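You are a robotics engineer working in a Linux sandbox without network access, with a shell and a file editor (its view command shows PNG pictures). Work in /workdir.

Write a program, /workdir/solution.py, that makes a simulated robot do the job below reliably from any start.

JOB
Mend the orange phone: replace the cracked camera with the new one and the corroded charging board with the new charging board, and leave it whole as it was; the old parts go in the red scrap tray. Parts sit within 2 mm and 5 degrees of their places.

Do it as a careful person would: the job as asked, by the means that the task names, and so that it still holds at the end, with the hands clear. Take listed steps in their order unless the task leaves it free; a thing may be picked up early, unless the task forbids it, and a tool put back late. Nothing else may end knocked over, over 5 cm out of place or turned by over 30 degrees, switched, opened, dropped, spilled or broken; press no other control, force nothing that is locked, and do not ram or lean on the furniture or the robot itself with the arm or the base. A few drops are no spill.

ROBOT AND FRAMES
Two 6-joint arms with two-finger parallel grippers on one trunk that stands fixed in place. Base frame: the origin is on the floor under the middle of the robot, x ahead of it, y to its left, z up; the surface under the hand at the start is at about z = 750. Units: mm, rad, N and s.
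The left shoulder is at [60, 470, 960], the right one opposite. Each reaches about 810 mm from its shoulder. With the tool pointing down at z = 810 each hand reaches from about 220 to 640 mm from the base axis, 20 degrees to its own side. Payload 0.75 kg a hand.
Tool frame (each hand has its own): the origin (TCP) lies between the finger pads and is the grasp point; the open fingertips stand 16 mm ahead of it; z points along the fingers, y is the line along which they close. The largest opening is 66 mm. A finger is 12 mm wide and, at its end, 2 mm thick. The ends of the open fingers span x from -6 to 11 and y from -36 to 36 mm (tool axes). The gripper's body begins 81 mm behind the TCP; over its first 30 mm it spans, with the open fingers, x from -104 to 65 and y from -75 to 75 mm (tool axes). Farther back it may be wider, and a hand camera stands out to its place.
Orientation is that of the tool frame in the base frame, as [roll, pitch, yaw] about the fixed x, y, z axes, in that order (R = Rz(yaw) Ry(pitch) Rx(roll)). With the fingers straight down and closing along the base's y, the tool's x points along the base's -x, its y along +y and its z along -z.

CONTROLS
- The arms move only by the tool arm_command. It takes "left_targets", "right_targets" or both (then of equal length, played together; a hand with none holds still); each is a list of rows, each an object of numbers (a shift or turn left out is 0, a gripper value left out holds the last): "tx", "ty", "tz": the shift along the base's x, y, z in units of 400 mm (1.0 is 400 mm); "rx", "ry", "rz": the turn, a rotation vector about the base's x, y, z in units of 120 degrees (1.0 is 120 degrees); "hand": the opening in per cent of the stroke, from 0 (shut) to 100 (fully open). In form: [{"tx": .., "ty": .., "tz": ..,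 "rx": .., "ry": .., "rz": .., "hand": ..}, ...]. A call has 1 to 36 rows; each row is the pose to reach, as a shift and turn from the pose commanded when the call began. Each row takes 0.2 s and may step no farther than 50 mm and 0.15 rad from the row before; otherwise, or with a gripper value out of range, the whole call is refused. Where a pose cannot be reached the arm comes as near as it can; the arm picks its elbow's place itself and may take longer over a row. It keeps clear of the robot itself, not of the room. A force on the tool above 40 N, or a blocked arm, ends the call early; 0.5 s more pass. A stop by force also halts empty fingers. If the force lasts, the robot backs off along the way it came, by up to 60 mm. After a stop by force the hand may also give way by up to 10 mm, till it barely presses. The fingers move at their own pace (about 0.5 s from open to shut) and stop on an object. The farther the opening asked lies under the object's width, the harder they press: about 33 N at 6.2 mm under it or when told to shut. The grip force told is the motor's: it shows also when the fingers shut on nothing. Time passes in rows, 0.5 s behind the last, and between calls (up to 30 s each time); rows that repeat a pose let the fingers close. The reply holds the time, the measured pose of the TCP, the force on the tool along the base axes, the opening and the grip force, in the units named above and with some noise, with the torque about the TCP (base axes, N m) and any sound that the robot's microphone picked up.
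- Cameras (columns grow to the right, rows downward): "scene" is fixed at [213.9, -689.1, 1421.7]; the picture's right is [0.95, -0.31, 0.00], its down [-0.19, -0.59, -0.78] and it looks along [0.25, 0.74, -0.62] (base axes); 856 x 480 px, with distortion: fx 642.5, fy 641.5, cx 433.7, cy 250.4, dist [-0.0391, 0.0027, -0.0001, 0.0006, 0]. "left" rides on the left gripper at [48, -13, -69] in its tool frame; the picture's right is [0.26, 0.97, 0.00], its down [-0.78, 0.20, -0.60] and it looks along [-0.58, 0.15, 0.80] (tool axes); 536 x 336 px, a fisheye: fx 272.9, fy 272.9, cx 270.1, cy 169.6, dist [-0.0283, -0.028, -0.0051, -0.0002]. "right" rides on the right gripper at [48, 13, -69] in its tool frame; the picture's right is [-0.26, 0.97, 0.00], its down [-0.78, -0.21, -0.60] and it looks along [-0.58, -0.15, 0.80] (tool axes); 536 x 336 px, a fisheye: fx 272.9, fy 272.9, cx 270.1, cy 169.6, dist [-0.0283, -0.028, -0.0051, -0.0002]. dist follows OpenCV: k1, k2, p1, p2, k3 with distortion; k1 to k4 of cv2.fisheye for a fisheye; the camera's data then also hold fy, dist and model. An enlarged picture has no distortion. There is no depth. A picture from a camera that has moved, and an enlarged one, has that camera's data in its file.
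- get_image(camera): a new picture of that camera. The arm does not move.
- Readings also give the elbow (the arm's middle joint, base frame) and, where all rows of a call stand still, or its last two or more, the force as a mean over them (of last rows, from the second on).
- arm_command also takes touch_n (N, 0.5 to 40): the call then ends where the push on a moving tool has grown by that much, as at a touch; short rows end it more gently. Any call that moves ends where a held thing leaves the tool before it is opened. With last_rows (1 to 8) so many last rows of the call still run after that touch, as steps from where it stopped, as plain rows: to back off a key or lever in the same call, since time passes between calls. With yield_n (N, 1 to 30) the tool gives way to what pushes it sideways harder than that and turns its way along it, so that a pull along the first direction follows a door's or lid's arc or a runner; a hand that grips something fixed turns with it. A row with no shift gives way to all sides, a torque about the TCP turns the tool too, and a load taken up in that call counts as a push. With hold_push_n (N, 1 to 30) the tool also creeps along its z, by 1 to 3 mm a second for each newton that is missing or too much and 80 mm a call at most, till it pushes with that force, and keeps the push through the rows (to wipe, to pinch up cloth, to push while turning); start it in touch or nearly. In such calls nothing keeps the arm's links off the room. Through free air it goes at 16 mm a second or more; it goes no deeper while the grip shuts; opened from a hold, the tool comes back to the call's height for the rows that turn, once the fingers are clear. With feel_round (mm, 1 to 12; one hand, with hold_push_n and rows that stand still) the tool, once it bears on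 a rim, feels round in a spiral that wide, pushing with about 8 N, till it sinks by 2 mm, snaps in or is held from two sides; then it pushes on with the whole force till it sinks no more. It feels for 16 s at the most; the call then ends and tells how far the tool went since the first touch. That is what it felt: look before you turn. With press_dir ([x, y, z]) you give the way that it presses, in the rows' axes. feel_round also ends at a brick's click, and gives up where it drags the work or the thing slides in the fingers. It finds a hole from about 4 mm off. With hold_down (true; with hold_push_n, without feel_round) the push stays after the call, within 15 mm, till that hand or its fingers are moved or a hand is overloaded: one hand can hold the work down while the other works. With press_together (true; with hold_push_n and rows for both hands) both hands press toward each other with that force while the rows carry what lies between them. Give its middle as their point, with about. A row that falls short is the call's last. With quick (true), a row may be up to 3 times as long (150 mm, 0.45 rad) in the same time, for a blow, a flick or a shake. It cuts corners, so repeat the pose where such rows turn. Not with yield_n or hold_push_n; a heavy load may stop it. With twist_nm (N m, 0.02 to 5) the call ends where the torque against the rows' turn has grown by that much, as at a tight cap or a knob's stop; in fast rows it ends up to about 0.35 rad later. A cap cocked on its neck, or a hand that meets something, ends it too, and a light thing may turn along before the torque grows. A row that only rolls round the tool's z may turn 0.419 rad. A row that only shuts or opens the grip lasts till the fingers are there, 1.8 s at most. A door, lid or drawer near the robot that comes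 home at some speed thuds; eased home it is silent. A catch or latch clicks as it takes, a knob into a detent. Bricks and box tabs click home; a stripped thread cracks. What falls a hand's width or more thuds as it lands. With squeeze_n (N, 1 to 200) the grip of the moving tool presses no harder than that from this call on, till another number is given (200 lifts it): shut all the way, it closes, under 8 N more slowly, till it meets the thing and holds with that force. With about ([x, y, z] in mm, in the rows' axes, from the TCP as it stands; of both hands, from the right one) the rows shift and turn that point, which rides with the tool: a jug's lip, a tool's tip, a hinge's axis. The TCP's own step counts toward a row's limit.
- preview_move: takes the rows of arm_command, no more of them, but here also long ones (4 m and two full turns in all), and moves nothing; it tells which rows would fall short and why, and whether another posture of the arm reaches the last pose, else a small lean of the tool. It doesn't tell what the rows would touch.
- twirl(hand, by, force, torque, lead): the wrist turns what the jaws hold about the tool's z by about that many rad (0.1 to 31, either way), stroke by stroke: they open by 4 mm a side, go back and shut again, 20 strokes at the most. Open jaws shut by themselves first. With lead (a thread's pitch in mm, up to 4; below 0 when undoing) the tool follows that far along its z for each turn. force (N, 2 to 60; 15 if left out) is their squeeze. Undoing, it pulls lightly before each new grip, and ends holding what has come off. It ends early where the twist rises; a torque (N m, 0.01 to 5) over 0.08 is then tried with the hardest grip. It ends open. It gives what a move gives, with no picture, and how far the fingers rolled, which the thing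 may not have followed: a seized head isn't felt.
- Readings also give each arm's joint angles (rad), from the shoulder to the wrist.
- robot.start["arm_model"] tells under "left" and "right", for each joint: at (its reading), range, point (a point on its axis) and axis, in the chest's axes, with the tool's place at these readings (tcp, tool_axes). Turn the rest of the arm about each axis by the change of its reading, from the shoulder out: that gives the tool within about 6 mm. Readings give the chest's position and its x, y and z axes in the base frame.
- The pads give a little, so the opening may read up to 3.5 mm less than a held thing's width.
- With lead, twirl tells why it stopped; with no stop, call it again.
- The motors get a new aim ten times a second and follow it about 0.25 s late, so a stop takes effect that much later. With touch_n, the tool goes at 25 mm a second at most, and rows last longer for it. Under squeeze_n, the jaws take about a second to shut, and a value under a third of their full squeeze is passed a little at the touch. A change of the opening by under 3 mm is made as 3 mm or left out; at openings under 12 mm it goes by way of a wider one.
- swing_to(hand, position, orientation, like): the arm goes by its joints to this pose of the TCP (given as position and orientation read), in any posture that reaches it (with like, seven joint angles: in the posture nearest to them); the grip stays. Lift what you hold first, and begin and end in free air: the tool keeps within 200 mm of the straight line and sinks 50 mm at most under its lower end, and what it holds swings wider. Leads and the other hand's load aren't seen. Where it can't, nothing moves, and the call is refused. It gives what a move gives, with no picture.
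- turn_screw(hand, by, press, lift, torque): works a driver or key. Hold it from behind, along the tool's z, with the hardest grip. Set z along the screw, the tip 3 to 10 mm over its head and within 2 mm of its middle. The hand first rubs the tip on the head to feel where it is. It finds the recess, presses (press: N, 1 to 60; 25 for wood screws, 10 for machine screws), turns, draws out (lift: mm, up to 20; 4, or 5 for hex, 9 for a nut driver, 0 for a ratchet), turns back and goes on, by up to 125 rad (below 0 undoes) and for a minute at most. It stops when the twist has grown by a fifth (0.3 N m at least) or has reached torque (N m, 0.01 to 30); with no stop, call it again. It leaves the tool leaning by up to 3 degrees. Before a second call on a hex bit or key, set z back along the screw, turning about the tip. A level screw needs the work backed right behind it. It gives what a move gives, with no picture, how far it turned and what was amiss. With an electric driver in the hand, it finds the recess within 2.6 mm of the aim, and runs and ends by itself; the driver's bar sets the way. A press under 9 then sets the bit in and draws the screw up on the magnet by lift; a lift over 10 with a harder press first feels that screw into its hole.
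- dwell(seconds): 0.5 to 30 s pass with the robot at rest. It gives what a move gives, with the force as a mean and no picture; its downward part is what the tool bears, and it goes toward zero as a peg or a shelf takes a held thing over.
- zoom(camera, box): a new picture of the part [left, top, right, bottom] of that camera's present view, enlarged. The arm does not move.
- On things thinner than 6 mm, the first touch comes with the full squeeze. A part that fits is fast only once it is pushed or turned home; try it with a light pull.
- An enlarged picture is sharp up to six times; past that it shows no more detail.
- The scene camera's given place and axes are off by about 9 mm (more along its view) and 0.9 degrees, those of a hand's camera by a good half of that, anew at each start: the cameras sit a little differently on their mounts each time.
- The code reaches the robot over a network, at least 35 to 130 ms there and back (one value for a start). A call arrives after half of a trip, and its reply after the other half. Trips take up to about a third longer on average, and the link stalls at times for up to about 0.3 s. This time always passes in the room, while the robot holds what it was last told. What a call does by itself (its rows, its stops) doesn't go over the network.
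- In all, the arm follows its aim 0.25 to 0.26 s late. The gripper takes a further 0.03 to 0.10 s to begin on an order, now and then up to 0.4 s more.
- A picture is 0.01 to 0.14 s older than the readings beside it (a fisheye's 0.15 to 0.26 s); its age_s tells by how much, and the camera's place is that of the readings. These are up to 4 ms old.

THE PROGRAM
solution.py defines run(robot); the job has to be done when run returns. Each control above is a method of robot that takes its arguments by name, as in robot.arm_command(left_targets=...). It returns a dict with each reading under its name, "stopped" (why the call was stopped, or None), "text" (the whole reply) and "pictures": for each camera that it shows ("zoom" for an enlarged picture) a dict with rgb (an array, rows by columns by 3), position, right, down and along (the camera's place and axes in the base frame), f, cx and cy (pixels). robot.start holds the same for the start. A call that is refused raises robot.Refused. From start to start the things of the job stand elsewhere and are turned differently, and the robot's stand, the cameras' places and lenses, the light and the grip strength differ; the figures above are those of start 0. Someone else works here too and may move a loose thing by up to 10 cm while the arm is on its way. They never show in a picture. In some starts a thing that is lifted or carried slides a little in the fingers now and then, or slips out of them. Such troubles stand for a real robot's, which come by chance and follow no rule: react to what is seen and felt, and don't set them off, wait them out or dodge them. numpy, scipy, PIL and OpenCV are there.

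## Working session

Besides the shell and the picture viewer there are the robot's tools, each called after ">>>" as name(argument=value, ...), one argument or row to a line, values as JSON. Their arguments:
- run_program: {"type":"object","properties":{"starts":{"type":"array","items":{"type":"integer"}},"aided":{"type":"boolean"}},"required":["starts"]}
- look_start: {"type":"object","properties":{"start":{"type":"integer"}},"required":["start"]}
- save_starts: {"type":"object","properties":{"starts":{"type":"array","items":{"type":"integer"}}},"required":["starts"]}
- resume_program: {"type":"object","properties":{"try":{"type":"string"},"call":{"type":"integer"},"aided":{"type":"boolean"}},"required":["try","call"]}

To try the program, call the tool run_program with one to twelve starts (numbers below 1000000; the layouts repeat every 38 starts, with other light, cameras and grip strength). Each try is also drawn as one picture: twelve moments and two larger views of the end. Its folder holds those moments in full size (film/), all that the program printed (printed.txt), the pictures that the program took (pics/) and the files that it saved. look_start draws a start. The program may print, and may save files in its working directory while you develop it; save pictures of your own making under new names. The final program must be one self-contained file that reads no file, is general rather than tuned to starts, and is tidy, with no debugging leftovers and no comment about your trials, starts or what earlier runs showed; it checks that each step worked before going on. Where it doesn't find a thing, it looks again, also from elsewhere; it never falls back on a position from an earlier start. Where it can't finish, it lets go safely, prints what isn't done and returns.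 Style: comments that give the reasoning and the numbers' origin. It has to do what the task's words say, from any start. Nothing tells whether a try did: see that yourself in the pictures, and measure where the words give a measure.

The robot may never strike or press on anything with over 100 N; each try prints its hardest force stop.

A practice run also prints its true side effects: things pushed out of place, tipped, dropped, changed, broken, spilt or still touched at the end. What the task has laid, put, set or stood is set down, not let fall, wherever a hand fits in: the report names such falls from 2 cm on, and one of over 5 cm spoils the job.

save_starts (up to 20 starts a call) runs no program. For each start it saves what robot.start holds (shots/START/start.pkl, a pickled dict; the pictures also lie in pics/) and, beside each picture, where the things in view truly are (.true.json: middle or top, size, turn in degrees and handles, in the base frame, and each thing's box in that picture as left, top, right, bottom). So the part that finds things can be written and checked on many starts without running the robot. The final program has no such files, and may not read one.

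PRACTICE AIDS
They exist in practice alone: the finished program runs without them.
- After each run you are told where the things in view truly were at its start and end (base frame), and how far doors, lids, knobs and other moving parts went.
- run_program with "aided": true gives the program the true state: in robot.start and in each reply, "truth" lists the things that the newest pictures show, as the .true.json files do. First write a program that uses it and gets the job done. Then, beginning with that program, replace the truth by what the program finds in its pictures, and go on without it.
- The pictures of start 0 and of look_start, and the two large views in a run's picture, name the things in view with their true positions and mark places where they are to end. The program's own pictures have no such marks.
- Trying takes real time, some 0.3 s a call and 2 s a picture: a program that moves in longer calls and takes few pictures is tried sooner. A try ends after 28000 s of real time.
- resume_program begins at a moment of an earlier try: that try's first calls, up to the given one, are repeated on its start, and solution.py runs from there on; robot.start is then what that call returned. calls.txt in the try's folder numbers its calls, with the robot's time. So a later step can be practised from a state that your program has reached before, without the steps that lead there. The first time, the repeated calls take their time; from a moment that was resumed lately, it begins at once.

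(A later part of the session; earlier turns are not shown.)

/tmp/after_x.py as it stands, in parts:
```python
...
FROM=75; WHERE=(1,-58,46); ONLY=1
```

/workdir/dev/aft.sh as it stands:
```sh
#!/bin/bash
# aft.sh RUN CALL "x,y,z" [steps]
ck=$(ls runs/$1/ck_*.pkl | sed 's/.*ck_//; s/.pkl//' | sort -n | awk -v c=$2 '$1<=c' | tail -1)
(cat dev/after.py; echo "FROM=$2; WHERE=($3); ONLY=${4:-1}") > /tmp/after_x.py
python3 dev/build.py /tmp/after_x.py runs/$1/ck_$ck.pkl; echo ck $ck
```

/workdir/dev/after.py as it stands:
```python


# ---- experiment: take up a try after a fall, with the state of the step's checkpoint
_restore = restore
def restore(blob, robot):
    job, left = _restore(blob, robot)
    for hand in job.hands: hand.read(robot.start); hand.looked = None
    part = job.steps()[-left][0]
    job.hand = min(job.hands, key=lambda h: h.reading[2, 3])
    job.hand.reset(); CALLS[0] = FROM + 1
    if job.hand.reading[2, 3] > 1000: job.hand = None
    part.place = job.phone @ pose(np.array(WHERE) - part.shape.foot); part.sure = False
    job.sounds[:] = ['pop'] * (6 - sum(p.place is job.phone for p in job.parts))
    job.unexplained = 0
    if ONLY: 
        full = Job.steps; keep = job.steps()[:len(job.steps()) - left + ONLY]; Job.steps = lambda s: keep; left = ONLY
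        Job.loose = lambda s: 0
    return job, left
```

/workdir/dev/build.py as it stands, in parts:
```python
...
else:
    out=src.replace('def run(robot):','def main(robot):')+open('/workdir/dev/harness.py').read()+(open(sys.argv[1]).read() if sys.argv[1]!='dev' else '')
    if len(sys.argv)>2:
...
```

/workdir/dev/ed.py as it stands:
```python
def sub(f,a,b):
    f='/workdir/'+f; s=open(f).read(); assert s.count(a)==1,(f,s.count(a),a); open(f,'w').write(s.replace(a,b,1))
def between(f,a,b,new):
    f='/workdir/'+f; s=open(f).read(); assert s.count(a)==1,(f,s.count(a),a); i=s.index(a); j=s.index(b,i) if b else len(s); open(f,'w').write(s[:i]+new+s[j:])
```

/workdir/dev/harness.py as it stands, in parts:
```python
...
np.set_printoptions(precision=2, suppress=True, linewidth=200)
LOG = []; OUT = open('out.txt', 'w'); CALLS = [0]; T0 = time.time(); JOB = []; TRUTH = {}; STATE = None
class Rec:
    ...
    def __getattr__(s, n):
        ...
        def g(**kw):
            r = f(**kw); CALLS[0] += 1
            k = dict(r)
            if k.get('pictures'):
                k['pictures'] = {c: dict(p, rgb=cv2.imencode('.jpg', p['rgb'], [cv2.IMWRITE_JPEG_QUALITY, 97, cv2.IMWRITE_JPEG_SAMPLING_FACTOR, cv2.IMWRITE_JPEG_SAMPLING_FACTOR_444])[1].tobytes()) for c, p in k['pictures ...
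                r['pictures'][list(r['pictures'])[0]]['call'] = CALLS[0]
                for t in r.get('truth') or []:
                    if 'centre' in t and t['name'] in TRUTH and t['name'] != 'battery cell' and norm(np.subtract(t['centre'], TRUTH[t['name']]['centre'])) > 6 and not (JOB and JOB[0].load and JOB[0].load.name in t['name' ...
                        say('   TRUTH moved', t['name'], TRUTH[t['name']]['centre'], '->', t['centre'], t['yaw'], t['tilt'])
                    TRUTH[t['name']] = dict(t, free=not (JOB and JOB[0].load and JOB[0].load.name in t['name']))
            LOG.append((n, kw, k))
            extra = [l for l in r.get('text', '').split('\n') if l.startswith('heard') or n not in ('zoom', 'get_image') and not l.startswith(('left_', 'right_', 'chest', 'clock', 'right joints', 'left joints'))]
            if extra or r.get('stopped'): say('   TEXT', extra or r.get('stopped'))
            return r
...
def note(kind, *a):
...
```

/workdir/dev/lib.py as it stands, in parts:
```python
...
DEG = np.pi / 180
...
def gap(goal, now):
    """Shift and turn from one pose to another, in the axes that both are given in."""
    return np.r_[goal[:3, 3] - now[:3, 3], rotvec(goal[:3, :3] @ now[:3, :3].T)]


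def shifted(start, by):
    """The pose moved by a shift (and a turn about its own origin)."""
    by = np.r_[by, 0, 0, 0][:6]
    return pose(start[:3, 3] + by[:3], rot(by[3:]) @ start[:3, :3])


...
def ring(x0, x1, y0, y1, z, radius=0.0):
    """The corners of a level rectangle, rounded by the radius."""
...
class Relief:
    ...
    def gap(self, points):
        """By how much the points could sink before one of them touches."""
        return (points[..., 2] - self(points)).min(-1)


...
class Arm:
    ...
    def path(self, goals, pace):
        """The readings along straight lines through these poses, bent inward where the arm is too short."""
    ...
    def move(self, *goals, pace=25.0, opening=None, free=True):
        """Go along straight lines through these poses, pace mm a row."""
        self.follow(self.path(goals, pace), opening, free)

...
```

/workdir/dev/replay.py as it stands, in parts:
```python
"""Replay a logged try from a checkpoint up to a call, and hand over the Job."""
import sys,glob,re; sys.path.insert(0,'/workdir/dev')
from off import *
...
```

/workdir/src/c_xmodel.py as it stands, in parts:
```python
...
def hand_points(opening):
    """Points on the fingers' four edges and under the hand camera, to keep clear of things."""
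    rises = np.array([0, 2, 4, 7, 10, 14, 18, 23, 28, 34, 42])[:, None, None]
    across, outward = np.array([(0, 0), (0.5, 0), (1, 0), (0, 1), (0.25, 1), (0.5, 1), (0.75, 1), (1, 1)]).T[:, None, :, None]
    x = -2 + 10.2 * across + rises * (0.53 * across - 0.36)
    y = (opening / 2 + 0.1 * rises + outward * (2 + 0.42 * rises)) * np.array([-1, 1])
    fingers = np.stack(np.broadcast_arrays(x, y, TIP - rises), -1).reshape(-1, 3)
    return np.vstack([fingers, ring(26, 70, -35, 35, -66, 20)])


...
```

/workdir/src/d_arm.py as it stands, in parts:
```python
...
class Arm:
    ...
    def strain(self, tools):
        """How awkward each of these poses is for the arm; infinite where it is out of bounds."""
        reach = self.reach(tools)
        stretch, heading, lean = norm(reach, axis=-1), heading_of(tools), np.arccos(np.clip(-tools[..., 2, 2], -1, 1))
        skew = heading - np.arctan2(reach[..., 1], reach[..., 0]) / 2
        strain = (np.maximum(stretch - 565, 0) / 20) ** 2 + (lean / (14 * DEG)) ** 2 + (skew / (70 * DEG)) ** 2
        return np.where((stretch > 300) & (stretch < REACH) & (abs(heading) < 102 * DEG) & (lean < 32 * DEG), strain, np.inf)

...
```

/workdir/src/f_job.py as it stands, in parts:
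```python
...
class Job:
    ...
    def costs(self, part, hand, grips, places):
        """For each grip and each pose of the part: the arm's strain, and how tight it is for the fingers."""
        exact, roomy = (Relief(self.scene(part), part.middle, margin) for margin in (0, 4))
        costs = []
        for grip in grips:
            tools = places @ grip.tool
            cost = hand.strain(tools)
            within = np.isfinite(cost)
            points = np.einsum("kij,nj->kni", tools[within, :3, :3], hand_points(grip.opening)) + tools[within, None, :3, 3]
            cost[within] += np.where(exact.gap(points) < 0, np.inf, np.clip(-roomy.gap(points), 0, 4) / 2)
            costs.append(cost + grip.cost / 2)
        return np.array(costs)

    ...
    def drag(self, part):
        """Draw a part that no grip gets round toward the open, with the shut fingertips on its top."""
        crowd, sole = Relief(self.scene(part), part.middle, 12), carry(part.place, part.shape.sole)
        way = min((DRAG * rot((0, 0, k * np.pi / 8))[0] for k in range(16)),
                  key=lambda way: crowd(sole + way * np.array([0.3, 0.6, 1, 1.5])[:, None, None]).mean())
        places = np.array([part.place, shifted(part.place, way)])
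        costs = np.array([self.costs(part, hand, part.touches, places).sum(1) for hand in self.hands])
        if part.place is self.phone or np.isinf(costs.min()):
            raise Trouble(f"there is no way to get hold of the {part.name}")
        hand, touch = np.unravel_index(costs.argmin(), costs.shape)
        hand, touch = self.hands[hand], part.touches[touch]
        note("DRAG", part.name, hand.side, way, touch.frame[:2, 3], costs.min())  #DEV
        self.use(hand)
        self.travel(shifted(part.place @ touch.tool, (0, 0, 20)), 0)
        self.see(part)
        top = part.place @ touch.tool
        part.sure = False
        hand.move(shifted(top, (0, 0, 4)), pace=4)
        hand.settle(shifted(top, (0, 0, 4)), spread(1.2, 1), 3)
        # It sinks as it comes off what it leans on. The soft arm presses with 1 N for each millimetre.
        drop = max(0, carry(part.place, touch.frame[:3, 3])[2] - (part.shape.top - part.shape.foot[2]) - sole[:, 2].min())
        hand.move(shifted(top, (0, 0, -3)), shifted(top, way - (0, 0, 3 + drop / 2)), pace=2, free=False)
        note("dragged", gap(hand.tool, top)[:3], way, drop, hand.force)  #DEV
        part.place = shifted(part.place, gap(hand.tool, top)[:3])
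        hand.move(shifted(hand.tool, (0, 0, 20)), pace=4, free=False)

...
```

```bash
cd /workdir; python3 - <<'EOF'
import sys; sys.path.insert(0,'/workdir/dev')
from ed import *
between('src/f_job.py','''        # It sinks as it comes off what it leans on.''','''        note("dragged"''','''        # The soft arm presses with 1 N for each millimetre, and follows the slope of a leaning part.
        drop = max(0, way @ part.place[:3, 2] / part.place[2, 2])
        hand.move(shifted(top, (0, 0, -3)), shifted(top, way - (0, 0, 3 + drop)), pace=2, free=False)
''')
sub('dev/harness.py','''            r = f(**kw); CALLS[0] += 1
''','''            if CALLS[0] > LIMIT[0]: raise KeyError('limit')
            r = f(**kw); CALLS[0] += 1
''')
sub('dev/harness.py','''LOG = []; OUT''','''LIMIT = [2500]; LOG = []; OUT''')
sub('dev/after.py','''CALLS[0] = FROM + 1
''','''CALLS[0] = FROM + 1; LIMIT[0] = FROM + 150 * ONLY
''')
EOF
dev/aft.sh 021_start4 75 "1,-58,46"
```

```text
ck 51
```

>>> resume_program(
  try="021_start4",
  call=75,
  aided=true,
)

```text
start 4: the program ran to its end; ended at 526 s after 151 calls; force stops 0; side effects: none; picture: runs/026_start4/film.png
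truly, at the start (base frame, mm): phone chassis middle [450.0, -194.0, 782.0], turned -90.0 degrees; new camera middle [401.0, -49.0, 764.0], turned -90.0 degrees; new charging board middle [339.0, -49.0, 763.0], turned -90.0 degrees; phone back middle [450.0, -194.0, 786.0], turned -90.0 degrees; red scrap tray top [520.0, -49.0, 754.0], turned -90.0 degrees; cleaning caddy middle [450.0, 147.0, 761.0], turned -90.0 degrees; scrap tray middle [520.0, -49.0, 760.0], turned -90.0 degrees; battery cell middle [325.0, -455.0, 763.0], turned -90.0 degrees; battery cell middle [325.0, -489.0, 763.0], turned -90.0 degrees; contact plate middle [440.0, -500.0, 762.0], turned -90.0 degrees; battery cell middle [325.0, -523.0, 763.0], turned -90.0 degrees; cell spacer middle [545.0, -500.0, 760.0], turned -90.0 degrees; leaflet middle [712.0, -216.0, 883.0], turned -88.0 degrees; battery cell middle [325.0, -557.0, 763.0], turned -90.0 degrees; battery cell middle [325.0, -591.0, 763.0], turned -90.0 degrees; battery cell middle [325.0, -625.0, 763.0], turned -90.0 degrees
truly, at the end (base frame, mm): phone chassis middle [450.0, -194.0, 782.0], turned -90.0 degrees; new camera middle [401.0, -49.0, 764.0], turned -90.0 degrees; new charging board middle [339.0, -49.0, 763.0], turned -90.0 degrees; mainboard cover middle [496.0, -194.0, 786.0], turned -90.0 degrees; speaker housing middle [399.0, -194.0, 786.0], turned -90.0 degrees; slim battery middle [445.0, -194.0, 786.0], turned -90.0 degrees; phone back middle [450.0, -242.0, 772.0], turned -90.0 degrees; cracked camera middle [501.0, -177.0, 786.0], turned -90.0 degrees; corroded charging board middle [428.0, -194.0, 785.0], turned -90.0 degrees; battery cell middle [325.0, -455.0, 763.0], turned -90.0 degrees;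 scrap tray middle [520.0, -49.0, 760.0], turned -90.0 degrees; contact plate middle [440.0, -500.0, 762.0], turned -90.0 degrees; battery cell middle [325.0, -489.0, 763.0], turned -90.0 degrees; leaflet middle [712.0, -216.0, 883.0], turned -88.0 degrees; cell spacer middle [545.0, -500.0, 760.0], turned -90.0 degrees; battery cell middle [325.0, -523.0, 763.0], turned -90.0 degrees
EXC KeyError('limit')
```

```bash
cd /workdir; d=$(ls -d runs/* | tail -1); echo $d; grep -v -E "located|spot|settle" $d/out.txt | cut -c1-170 | head -40
```

```text
runs/026_start4
[76] ==== STEP 1 phone back aside real 1
[78]    TRUTH moved phone back [450.0, -194.0, 786.0] -> [450.0, -242.0, 772.0] -90.0 38
[82] inspected phone back [  1.89 -57.32  43.5 ] yaw 0.2 tilt 9.9 |true [  0. -48.   0.] 0 38 0.29
[97] inspected phone back [ -8.17 -56.51  34.62] yaw -0.4 tilt 5.2 |true [  0. -48.   0.] 0 38 0.32
[103] inspected phone back [-12.98 -56.26  34.58] yaw -1.3 tilt 8.2 |true [  0. -48.   0.] 0 38 0.33
[112] inspected phone back [  0.26 -46.07  18.95] yaw 0.0 tilt 37.8 |true [  0. -48.   0.] 0 38 0.87
[112] DRAG phone back right [  0. -25.   0.] [0. 0.] 6.121681497222625
[117] see phone back [ -0.05 -46.16  18.85] yaw -0.3 tilt 37.8 |true [  0. -48.   0.] 0 38 0.92
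[119] dragged [  4.15 -23.15 -17.7 ] [  0. -25.   0.] 19.36932552908097 [1.7 0.4 9.1]
[126] inspected phone back [  0.87 -66.7    6.65] yaw 2.5 tilt 38.8 |true [  0. -48.   0.] 0 38 0.20
[141] inspected phone back [ -8.22 -56.47  34.92] yaw -0.2 tilt 5.0 |true [  0. -48.   0.] 0 38 0.33
[147] inspected phone back [ -8.19 -56.36  34.88] yaw -0.3 tilt 4.6 |true [  0. -48.   0.] 0 38 0.33
[156] inspected phone back [  0.16 -45.87  19.37] yaw 0.2 tilt 38.0 |true [  0. -48.   0.] 0 38 0.81
[156] DRAG phone back right [  0. -25.   0.] [0. 0.] 6.151461055929973
[161] see phone back [  0.13 -45.91  19.25] yaw -0.0 tilt 38.0 |true [  0. -48.   0.] 0 38 0.87
[163] dragged [  3.57 -23.96 -18.43] [  0. -25.   0.] 19.50763592418135 [1.8 1.7 8. ]
[170] inspected phone back [  0.95 -68.72   5.19] yaw 2.3 tilt 38.6 |true [  0. -48.   0.] 0 38 0.19
[185] inspected phone back [ -7.9  -56.24  34.43] yaw -0.3 tilt 5.5 |true [  0. -48.   0.] 0 38 0.32
[191] inspected phone back [ -7.91 -56.27  34.66] yaw -0.2 tilt 5.0 |true [  0. -48.   0.] 0 38 0.32
[200] inspected phone back [  0.49 -45.89  19.17] yaw 0.2 tilt 37.9 |true [  0. -48.   0.] 0 38 0.83
[200] DRAG phone back right [  0. -25.   0.] [0. 0.] 6.132114443807868
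[205] see phone back [  0.34 -45.86  19.02] yaw -0.1 tilt 37.9 |true [  0. -48.   0.] 0 38 0.90
[207] dragged [  3.21 -23.81 -18.61] [  0. -25.   0.] 19.475248731786174 [1.3 1.6 8.9]
[214] inspected phone back [  1.09 -67.81   6.03] yaw 2.6 tilt 38.8 |true [  0. -48.   0.] 0 38 0.19
[226] Traceback (most recent call last):
  File "solution.py", line 1741, in run
    try: experiment(robot)
         ~~~~~~~~~~^^^^^^^
  File "solution.py", line 1738, in experiment
    main(robot)
    ~~~~^^^^^^^
  File "solution.py", line 1647, in main
    job.bring(*steps[0])
    ~~~~~~~~~^^^^^^^^^^^
  File "solution.py", line 1601, in bring
    self.find(thing)
    ~~~~~~~~~^^^^^^^
  File "solution.py", line 1211, in find
    self.search([part], [(middle, 0), (middle, -45), (middle, 45)])
    ~~~~~~~~~~~^^^^^^^^^^^^^^^^^^^^^^^^^^^^^^^^^^^^^^^^^^^^^^^^^^^^
```

```bash
cd /workdir; python3 - <<'EOF'
import sys; sys.path.insert(0,'/workdir/dev')
from ed import *
sub('src/d_arm.py','(lean < 32 * DEG)','(lean < 48 * DEG)')
sub('src/c_xmodel.py','''    return np.vstack([fingers, ring(26, 70, -35, 35, -66, 20)])''','''    return np.vstack([fingers, ring(26, 70, -35, 35, -66, 20), ring(-104, 65, -75, 75, -81)])''')
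sub('src/c_xmodel.py','''"""Points on the fingers' four edges and under the hand camera, to keep clear of things."""''','''"""Points on the fingers' edges, the hand camera and the gripper's body, to keep clear of things."""''')
EOF
dev/aft.sh 021_start4 75 "1,-58,46"
```

```text
ck 51
```

>>> resume_program(
  try="021_start4",
  call=75,
  aided=true,
)

```text
start 4: the program ran to its end; ended at 540 s after 151 calls; force stops 0; side effects: none; picture: runs/027_start4/film.png
truly, at the start (base frame, mm): phone chassis middle [450.0, -194.0, 782.0], turned -90.0 degrees; new camera middle [401.0, -49.0, 764.0], turned -90.0 degrees; new charging board middle [339.0, -49.0, 763.0], turned -90.0 degrees; phone back middle [450.0, -194.0, 786.0], turned -90.0 degrees; red scrap tray top [520.0, -49.0, 754.0], turned -90.0 degrees; cleaning caddy middle [450.0, 147.0, 761.0], turned -90.0 degrees; scrap tray middle [520.0, -49.0, 760.0], turned -90.0 degrees; battery cell middle [325.0, -455.0, 763.0], turned -90.0 degrees; battery cell middle [325.0, -489.0, 763.0], turned -90.0 degrees; contact plate middle [440.0, -500.0, 762.0], turned -90.0 degrees; battery cell middle [325.0, -523.0, 763.0], turned -90.0 degrees; cell spacer middle [545.0, -500.0, 760.0], turned -90.0 degrees; leaflet middle [712.0, -216.0, 883.0], turned -88.0 degrees; battery cell middle [325.0, -557.0, 763.0], turned -90.0 degrees; battery cell middle [325.0, -591.0, 763.0], turned -90.0 degrees; battery cell middle [325.0, -625.0, 763.0], turned -90.0 degrees
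truly, at the end (base frame, mm): phone chassis middle [450.0, -194.0, 782.0], turned -90.0 degrees; new camera middle [401.0, -49.0, 764.0], turned -90.0 degrees; new charging board middle [339.0, -49.0, 763.0], turned -90.0 degrees; mainboard cover middle [496.0, -194.0, 786.0], turned -90.0 degrees; speaker housing middle [399.0, -194.0, 786.0], turned -90.0 degrees; slim battery middle [445.0, -194.0, 786.0], turned -90.0 degrees; phone back middle [450.0, -242.0, 772.0], turned -90.0 degrees; cracked camera middle [501.0, -177.0, 786.0], turned -90.0 degrees; corroded charging board middle [428.0, -194.0, 785.0], turned -90.0 degrees; battery cell middle [325.0, -455.0, 763.0], turned -90.0 degrees; scrap tray middle [520.0, -49.0, 760.0], turned -90.0 degrees; contact plate middle [440.0, -500.0, 762.0], turned -90.0 degrees; battery cell middle [325.0, -489.0, 763.0], turned -90.0 degrees; leaflet middle [712.0, -216.0, 883.0], turned -88.0 degrees; cell spacer middle [545.0, -500.0, 760.0], turned -90.0 degrees; battery cell middle [325.0, -523.0, 763.0], turned -90.0 degrees
EXC KeyError('limit')
```

```bash
cd /workdir; d=$(ls -d runs/* | tail -1); echo $d; grep -v -E "spot" $d/out.txt | cut -c1-170 | sed -n 12,60p
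```

```text
runs/027_start4
[100] located right [ 412.65 -240.49  104.14] [ 0.72  0.41 -0.16] [-0.14  0.26 -0.12] 0.84
[103] located right [ 420.44 -269.56  106.07] [-0.86 -0.46  0.2 ] [ 0.14 -0.23  0.11] 0.93
[103] inspected phone back [ -8.03 -56.23  33.52] yaw -0.6 tilt 7.6 |true [  0. -48.   0.] 0 38 0.34
[106] located right [ 387.86 -241.98  116.62] [0.49 0.6  0.08] [-0.13  0.13 -0.02] 0.91
[109] located right [ 404.55 -228.94  103.77] [ 0.03 -0.03 -0.16] [-0.03  0.06 -0.18] 0.86
[112] located right [ 419.36 -266.25  106.26] [-0.35 -0.23 -0.  ] [ 0.16 -0.16  0.2 ] 0.93
[112] inspected phone back [  0.18 -46.1   19.01] yaw -0.0 tilt 37.9 |true [  0. -48.   0.] 0 38 0.86
[112] DRAG phone back right [  0. -25.   0.] [0. 0.] 6.134596765550324
[117] located right [ 451.81 -248.88   57.79] [-0.84 -0.38 -0.13] [-0.07 -0.36 -0.32] 0.89
[117] see phone back [ -0.09 -46.13  18.84] yaw -0.3 tilt 37.8 |true [  0. -48.   0.] 0 38 0.92
[118]       settle 0 [ 0.57 -0.37  0.45] [-0.08 -0.01 -0.24]
[119] dragged [  3.31 -24.07 -18.27] [  0. -25.   0.] 19.40582139942519 [1.4 0.3 8.6]
[123] located right [ 400.45 -247.54  106.36] [0.9  0.53 0.11] [-0.18  0.46  0.21] 0.67
[126] located right [ 411.67 -295.52  106.48] [-0.34 -0.56 -0.3 ] [ 0.27 -0.21  0.16] 0.75
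[126] inspected phone back [  0.8  -68.65   5.12] yaw 2.4 tilt 38.7 |true [  0. -48.   0.] 0 38 0.19
[129] located right [ 393.22 -276.59  116.01] [ 0.08 -0.01 -0.13] [-0.01  0.   -0.03] 0.75
[132] located right [ 399.53 -224.92  114.5 ] [0.53 0.83 0.28] [-0.24  0.12 -0.14] 0.78
[135] located right [ 422.68 -313.55  117.37] [-0.53 -0.55  0.13] [ 0.2  -0.05  0.1 ] 0.74
[138] located right [ 412.54 -241.41  104.26] [0.41 0.46 0.22] [-0.2   0.12 -0.12] 0.69
[141] located right [ 420.86 -270.17  105.46] [-0.67 -0.62 -0.34] [ 0.21 -0.24  0.2 ] 0.75
[141] inspected phone back [ -7.99 -56.21  34.22] yaw -0.2 tilt 5.8 |true [  0. -48.   0.] 0 38 0.32
[144] located right [ 406.94 -241.07  104.43] [0.39 0.63 0.02] [-0.23  0.22 -0.2 ] 0.69
[147] located right [ 415.71 -269.93  106.31] [-0.41 -0.61 -0.16] [ 0.19 -0.19  0.2 ] 0.75
[147] inspected phone back [ -9.79 -56.45  36.35] yaw -179.7 tilt 1.3 |true [  0. -48.   0.] 0 38 0.24
[150] located right [ 391.77 -252.71  117.5 ] [1.16 0.73 0.63] [-0.13  0.1  -0.12] 0.69
[153] located right [ 401.7  -229.8   103.34] [-0.67 -0.17 -0.49] [-0.05  0.05 -0.08] 0.71
[156] located right [ 414.39 -267.36  105.41] [-0.29 -0.51 -0.03] [ 0.17 -0.14  0.18] 0.74
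[156] inspected phone back [  0.17 -45.92  19.26] yaw 0.2 tilt 38.0 |true [  0. -48.   0.] 0 38 0.83
[156] DRAG phone back right [  0. -25.   0.] [0. 0.] 6.1339673211918715
[161] located right [ 449.67 -249.19   55.96] [-0.89  0.03  0.07] [-0.04 -0.25 -0.41] 0.88
[161] see phone back [  0.13 -45.9   19.1 ] yaw -0.0 tilt 37.9 |true [  0. -48.   0.] 0 38 0.91
[163]       settle 1 [ 0.36 -0.62 -0.23] [-0.23 -0.18 -0.16]
[164] dragged [  4.3  -23.89 -18.31] [  0. -25.   0.] 19.463584316866616 [0.4 0.7 8.1]
[168] located right [ 402.7  -247.07  106.48] [1.22 0.43 0.21] [-0.17  0.41  0.26] 0.66
[171] located right [ 411.76 -294.87  104.81] [-1.25 -0.68 -0.48] [0.15 0.02 0.06] 0.75
[171] inspected phone back [  1.11 -68.57   5.15] yaw 2.4 tilt 38.7 |true [  0. -48.   0.] 0 38 0.20
[174] located right [ 395.59 -275.63  117.26] [ 1.12 -0.19  0.16] [ 0.16 -0.25  0.11] 0.75
[177] located right [ 400.46 -225.04  114.37] [0.31 0.94 0.04] [-0.29  0.17 -0.19] 0.79
[180] located right [ 424.18 -313.35  116.67] [-0.42 -0.63 -0.03] [ 0.16 -0.02  0.18] 0.74
[183] located right [ 412.26 -242.57  104.28] [0.29 0.29 0.52] [-0.06  0.16 -0.17] 0.69
[186] located right [ 421.35 -270.02  106.17] [-0.56 -0.31 -0.24] [ 0.23 -0.27  0.12] 0.76
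[186] inspected phone back [ -7.95 -56.44  34.85] yaw -0.2 tilt 4.9 |true [  0. -48.   0.] 0 38 0.33
[189] located right [ 407.5  -241.49  104.12] [0.63 0.67 0.19] [-0.3   0.24 -0.11] 0.68
[192] located right [ 414.65 -270.36  105.2 ] [-0.51 -0.62 -0.55] [ 0.22 -0.24  0.15] 0.75
[192] inspected phone back [ -9.4  -56.72  35.45] yaw -179.9 tilt 4.5 |true [  0. -48.   0.] 0 38 0.28
[195] located right [ 391.86 -252.3   117.4 ] [0.31 0.47 0.63] [-0.23  0.2  -0.17] 0.7
[198] located right [ 405.76 -228.15  103.54] [ 0.01  0.27 -0.47] [-0.03  0.01 -0.01] 0.71
[201] located right [ 418.86 -266.22  105.61] [-0.33 -0.8   0.13] [ 0.25 -0.19  0.12] 0.74
[201] inspected phone back [  0.75 -45.88  19.07] yaw 0.3 tilt 37.9 |true [  0. -48.   0.] 0 38 0.86
```

```bash
cd /workdir; python3 - <<'EOF'
import sys; sys.path.insert(0,'/workdir/dev')
from ed import *
sub('src/f_job.py','''            cost[within] += np.where(exact.gap(points) < 0, np.inf, np.clip(-roomy.gap(points), 0, 4) / 2)
''','''            graze = np.maximum(-exact.gap(points), 0)  # the soft arm bears a millimetre of that
            cost[within] += np.where(graze > 1, np.inf, 8 * graze + np.clip(-roomy.gap(points), 0, 4) / 2)
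''')
sub('dev/after.py','150 * ONLY','110 * ONLY')
EOF
dev/aft.sh 021_start4 75 "1,-58,46"
```

```text
ck 51
```

>>> resume_program(
  try="021_start4",
  call=75,
  aided=true,
)

```text
start 4: the program ran to its end; ended at 277 s after 71 calls; force stops 0; side effects: none; picture: runs/028_start4/film.png
truly, at the start (base frame, mm): phone chassis middle [450.0, -194.0, 782.0], turned -90.0 degrees; new camera middle [401.0, -49.0, 764.0], turned -90.0 degrees; new charging board middle [339.0, -49.0, 763.0], turned -90.0 degrees; phone back middle [450.0, -194.0, 786.0], turned -90.0 degrees; red scrap tray top [520.0, -49.0, 754.0], turned -90.0 degrees; cleaning caddy middle [450.0, 147.0, 761.0], turned -90.0 degrees; scrap tray middle [520.0, -49.0, 760.0], turned -90.0 degrees; battery cell middle [325.0, -455.0, 763.0], turned -90.0 degrees; battery cell middle [325.0, -489.0, 763.0], turned -90.0 degrees; contact plate middle [440.0, -500.0, 762.0], turned -90.0 degrees; battery cell middle [325.0, -523.0, 763.0], turned -90.0 degrees; cell spacer middle [545.0, -500.0, 760.0], turned -90.0 degrees; leaflet middle [712.0, -216.0, 883.0], turned -88.0 degrees; battery cell middle [325.0, -557.0, 763.0], turned -90.0 degrees; battery cell middle [325.0, -591.0, 763.0], turned -90.0 degrees; battery cell middle [325.0, -625.0, 763.0], turned -90.0 degrees
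truly, at the end (base frame, mm): phone chassis middle [450.0, -194.0, 782.0], turned -90.0 degrees; new camera middle [401.0, -49.0, 764.0], turned -90.0 degrees; new charging board middle [339.0, -49.0, 763.0], turned -90.0 degrees; mainboard cover middle [496.0, -194.0, 786.0], turned -90.0 degrees; speaker housing middle [399.0, -194.0, 786.0], turned -90.0 degrees; slim battery middle [445.0, -194.0, 786.0], turned -90.0 degrees; phone back middle [481.0, -298.0, 753.0], turned -90.0 degrees; cracked camera middle [501.0, -177.0, 786.0], turned -90.0 degrees; red scrap tray top [520.0, -49.0, 754.0], turned -90.0 degrees; battery cell middle [325.0, -455.0, 763.0], turned -90.0 degrees; polishing cloth middle [437.0, 439.0, 769.0], its own corners [[398.0, 439.0, 751.0], [456.0, 363.0, 751.0], [380.0, 464.0, 776.0], [455.0, 559.0, 751.0]], 23% lying open; battery cell middle [325.0, -489.0, 763.0], turned -90.0 degrees; battery cell middle [325.0, -523.0, 763.0], turned -90.0 degrees; cleaning caddy middle [450.0, 147.0, 761.0], turned -90.0 degrees; contact plate middle [440.0, -500.0, 762.0], turned -90.0 degrees; battery cell middle [325.0, -557.0, 763.0], turned -90.0 degrees
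The phone is mended.
```

```bash
cd /workdir; d=$(ls -d runs/* | tail -1); echo $d; grep -v -E "spot" $d/out.txt | cut -c1-170 | sed -n 18,55p
```

```text
runs/028_start4
[112] inspected phone back [  0.26 -46.04  18.96] yaw 0.0 tilt 37.9 |true [  0. -48.   0.] 0 38 0.86
[112] PLAN aside right grip [0. 0.] 0 lean 0 phone back [  30.42 -104.88   -0.  ] yaw -0.0 tilt 0.0  14.7
[116] located right [ 451.99 -259.22   48.75] [ 0.11 -0.86 -0.4 ] [-0.08  0.23  0.  ] 0.8
[116] see phone back [  0.14 -46.08  19.03] yaw 0.0 tilt 37.9 |true [  0. -48.   0.] 0 38 0.88
[119] located right [ 454.74 -250.87   41.17] [-0.75  0.62 -0.56] [ 0.26 -0.35 -0.44] 0.78
[119] see phone back [  0.21 -45.56  19.16] yaw -0.2 tilt 37.9 |true [  0. -48.   0.] 0 38 0.80
[126]       settle 6 [-0.67 -0.13 -2.61] [-0.29  0.19 -0.09]
[127]    down [-1.56 -2.33  0.35] [0.29 0.82 0.04]
[128]       settle 1 [ 0.46 -0.04 -0.45] [-0.36 -0.24 -0.09]
[129] gripped 62.9 [0.01 0.5  0.5 ]
[131] located right [ 455.22 -243.11   34.57] [0.06 0.22 0.11] [-0.06 -0.07 -0.06] 0.75
[131] load phone back [ -0.05 -43.98  19.4 ] yaw -0.4 tilt 38.1 |true [  0. -47.   1.] 0 38 0.89 [-0.35 -0.02 -0.82  0.11 -0.57  0.28]
[135] located right [ 455.04 -242.99   47.8 ] [ 0.03 -0.02  0.33] [-0.16  0.05  0.06] 0.86
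[135] load phone back [ -0.35 -43.94  32.65] yaw -0.3 tilt 38.0 |true [ -1. -47.  14.] 0 38 0.93 [-0.01 -0.01  0.05  0.01  0.03 -0.03]
[138] located right [ 486.27 -293.01   42.94] [ 0.29 -1.18  0.06] [0.02 0.22 0.4 ] 0.87
[138] load phone back [  30.71 -105.73   23.4 ] yaw 0.3 tilt 0.4 |true [  30. -106.   24.] 0 0 0.95 [-0.24 -0.09 -0.29  0.12 -0.21  0.03]
[139]       settle 0 [0.42 0.82 0.93] [-0.07 -0.03 -0.09]
[140] laid -0.23282663311955787
[144] located right [ 488.89 -291.23   42.4 ] [-0.24  0.07  0.08] [ 0.11  0.02 -0.01] 0.87
[144] see phone back [  31.57 -104.09   -0.23] yaw -0.3 tilt 0.0 |true [  31. -104.    0.] 0 0 0.89
[146] real time 164
```

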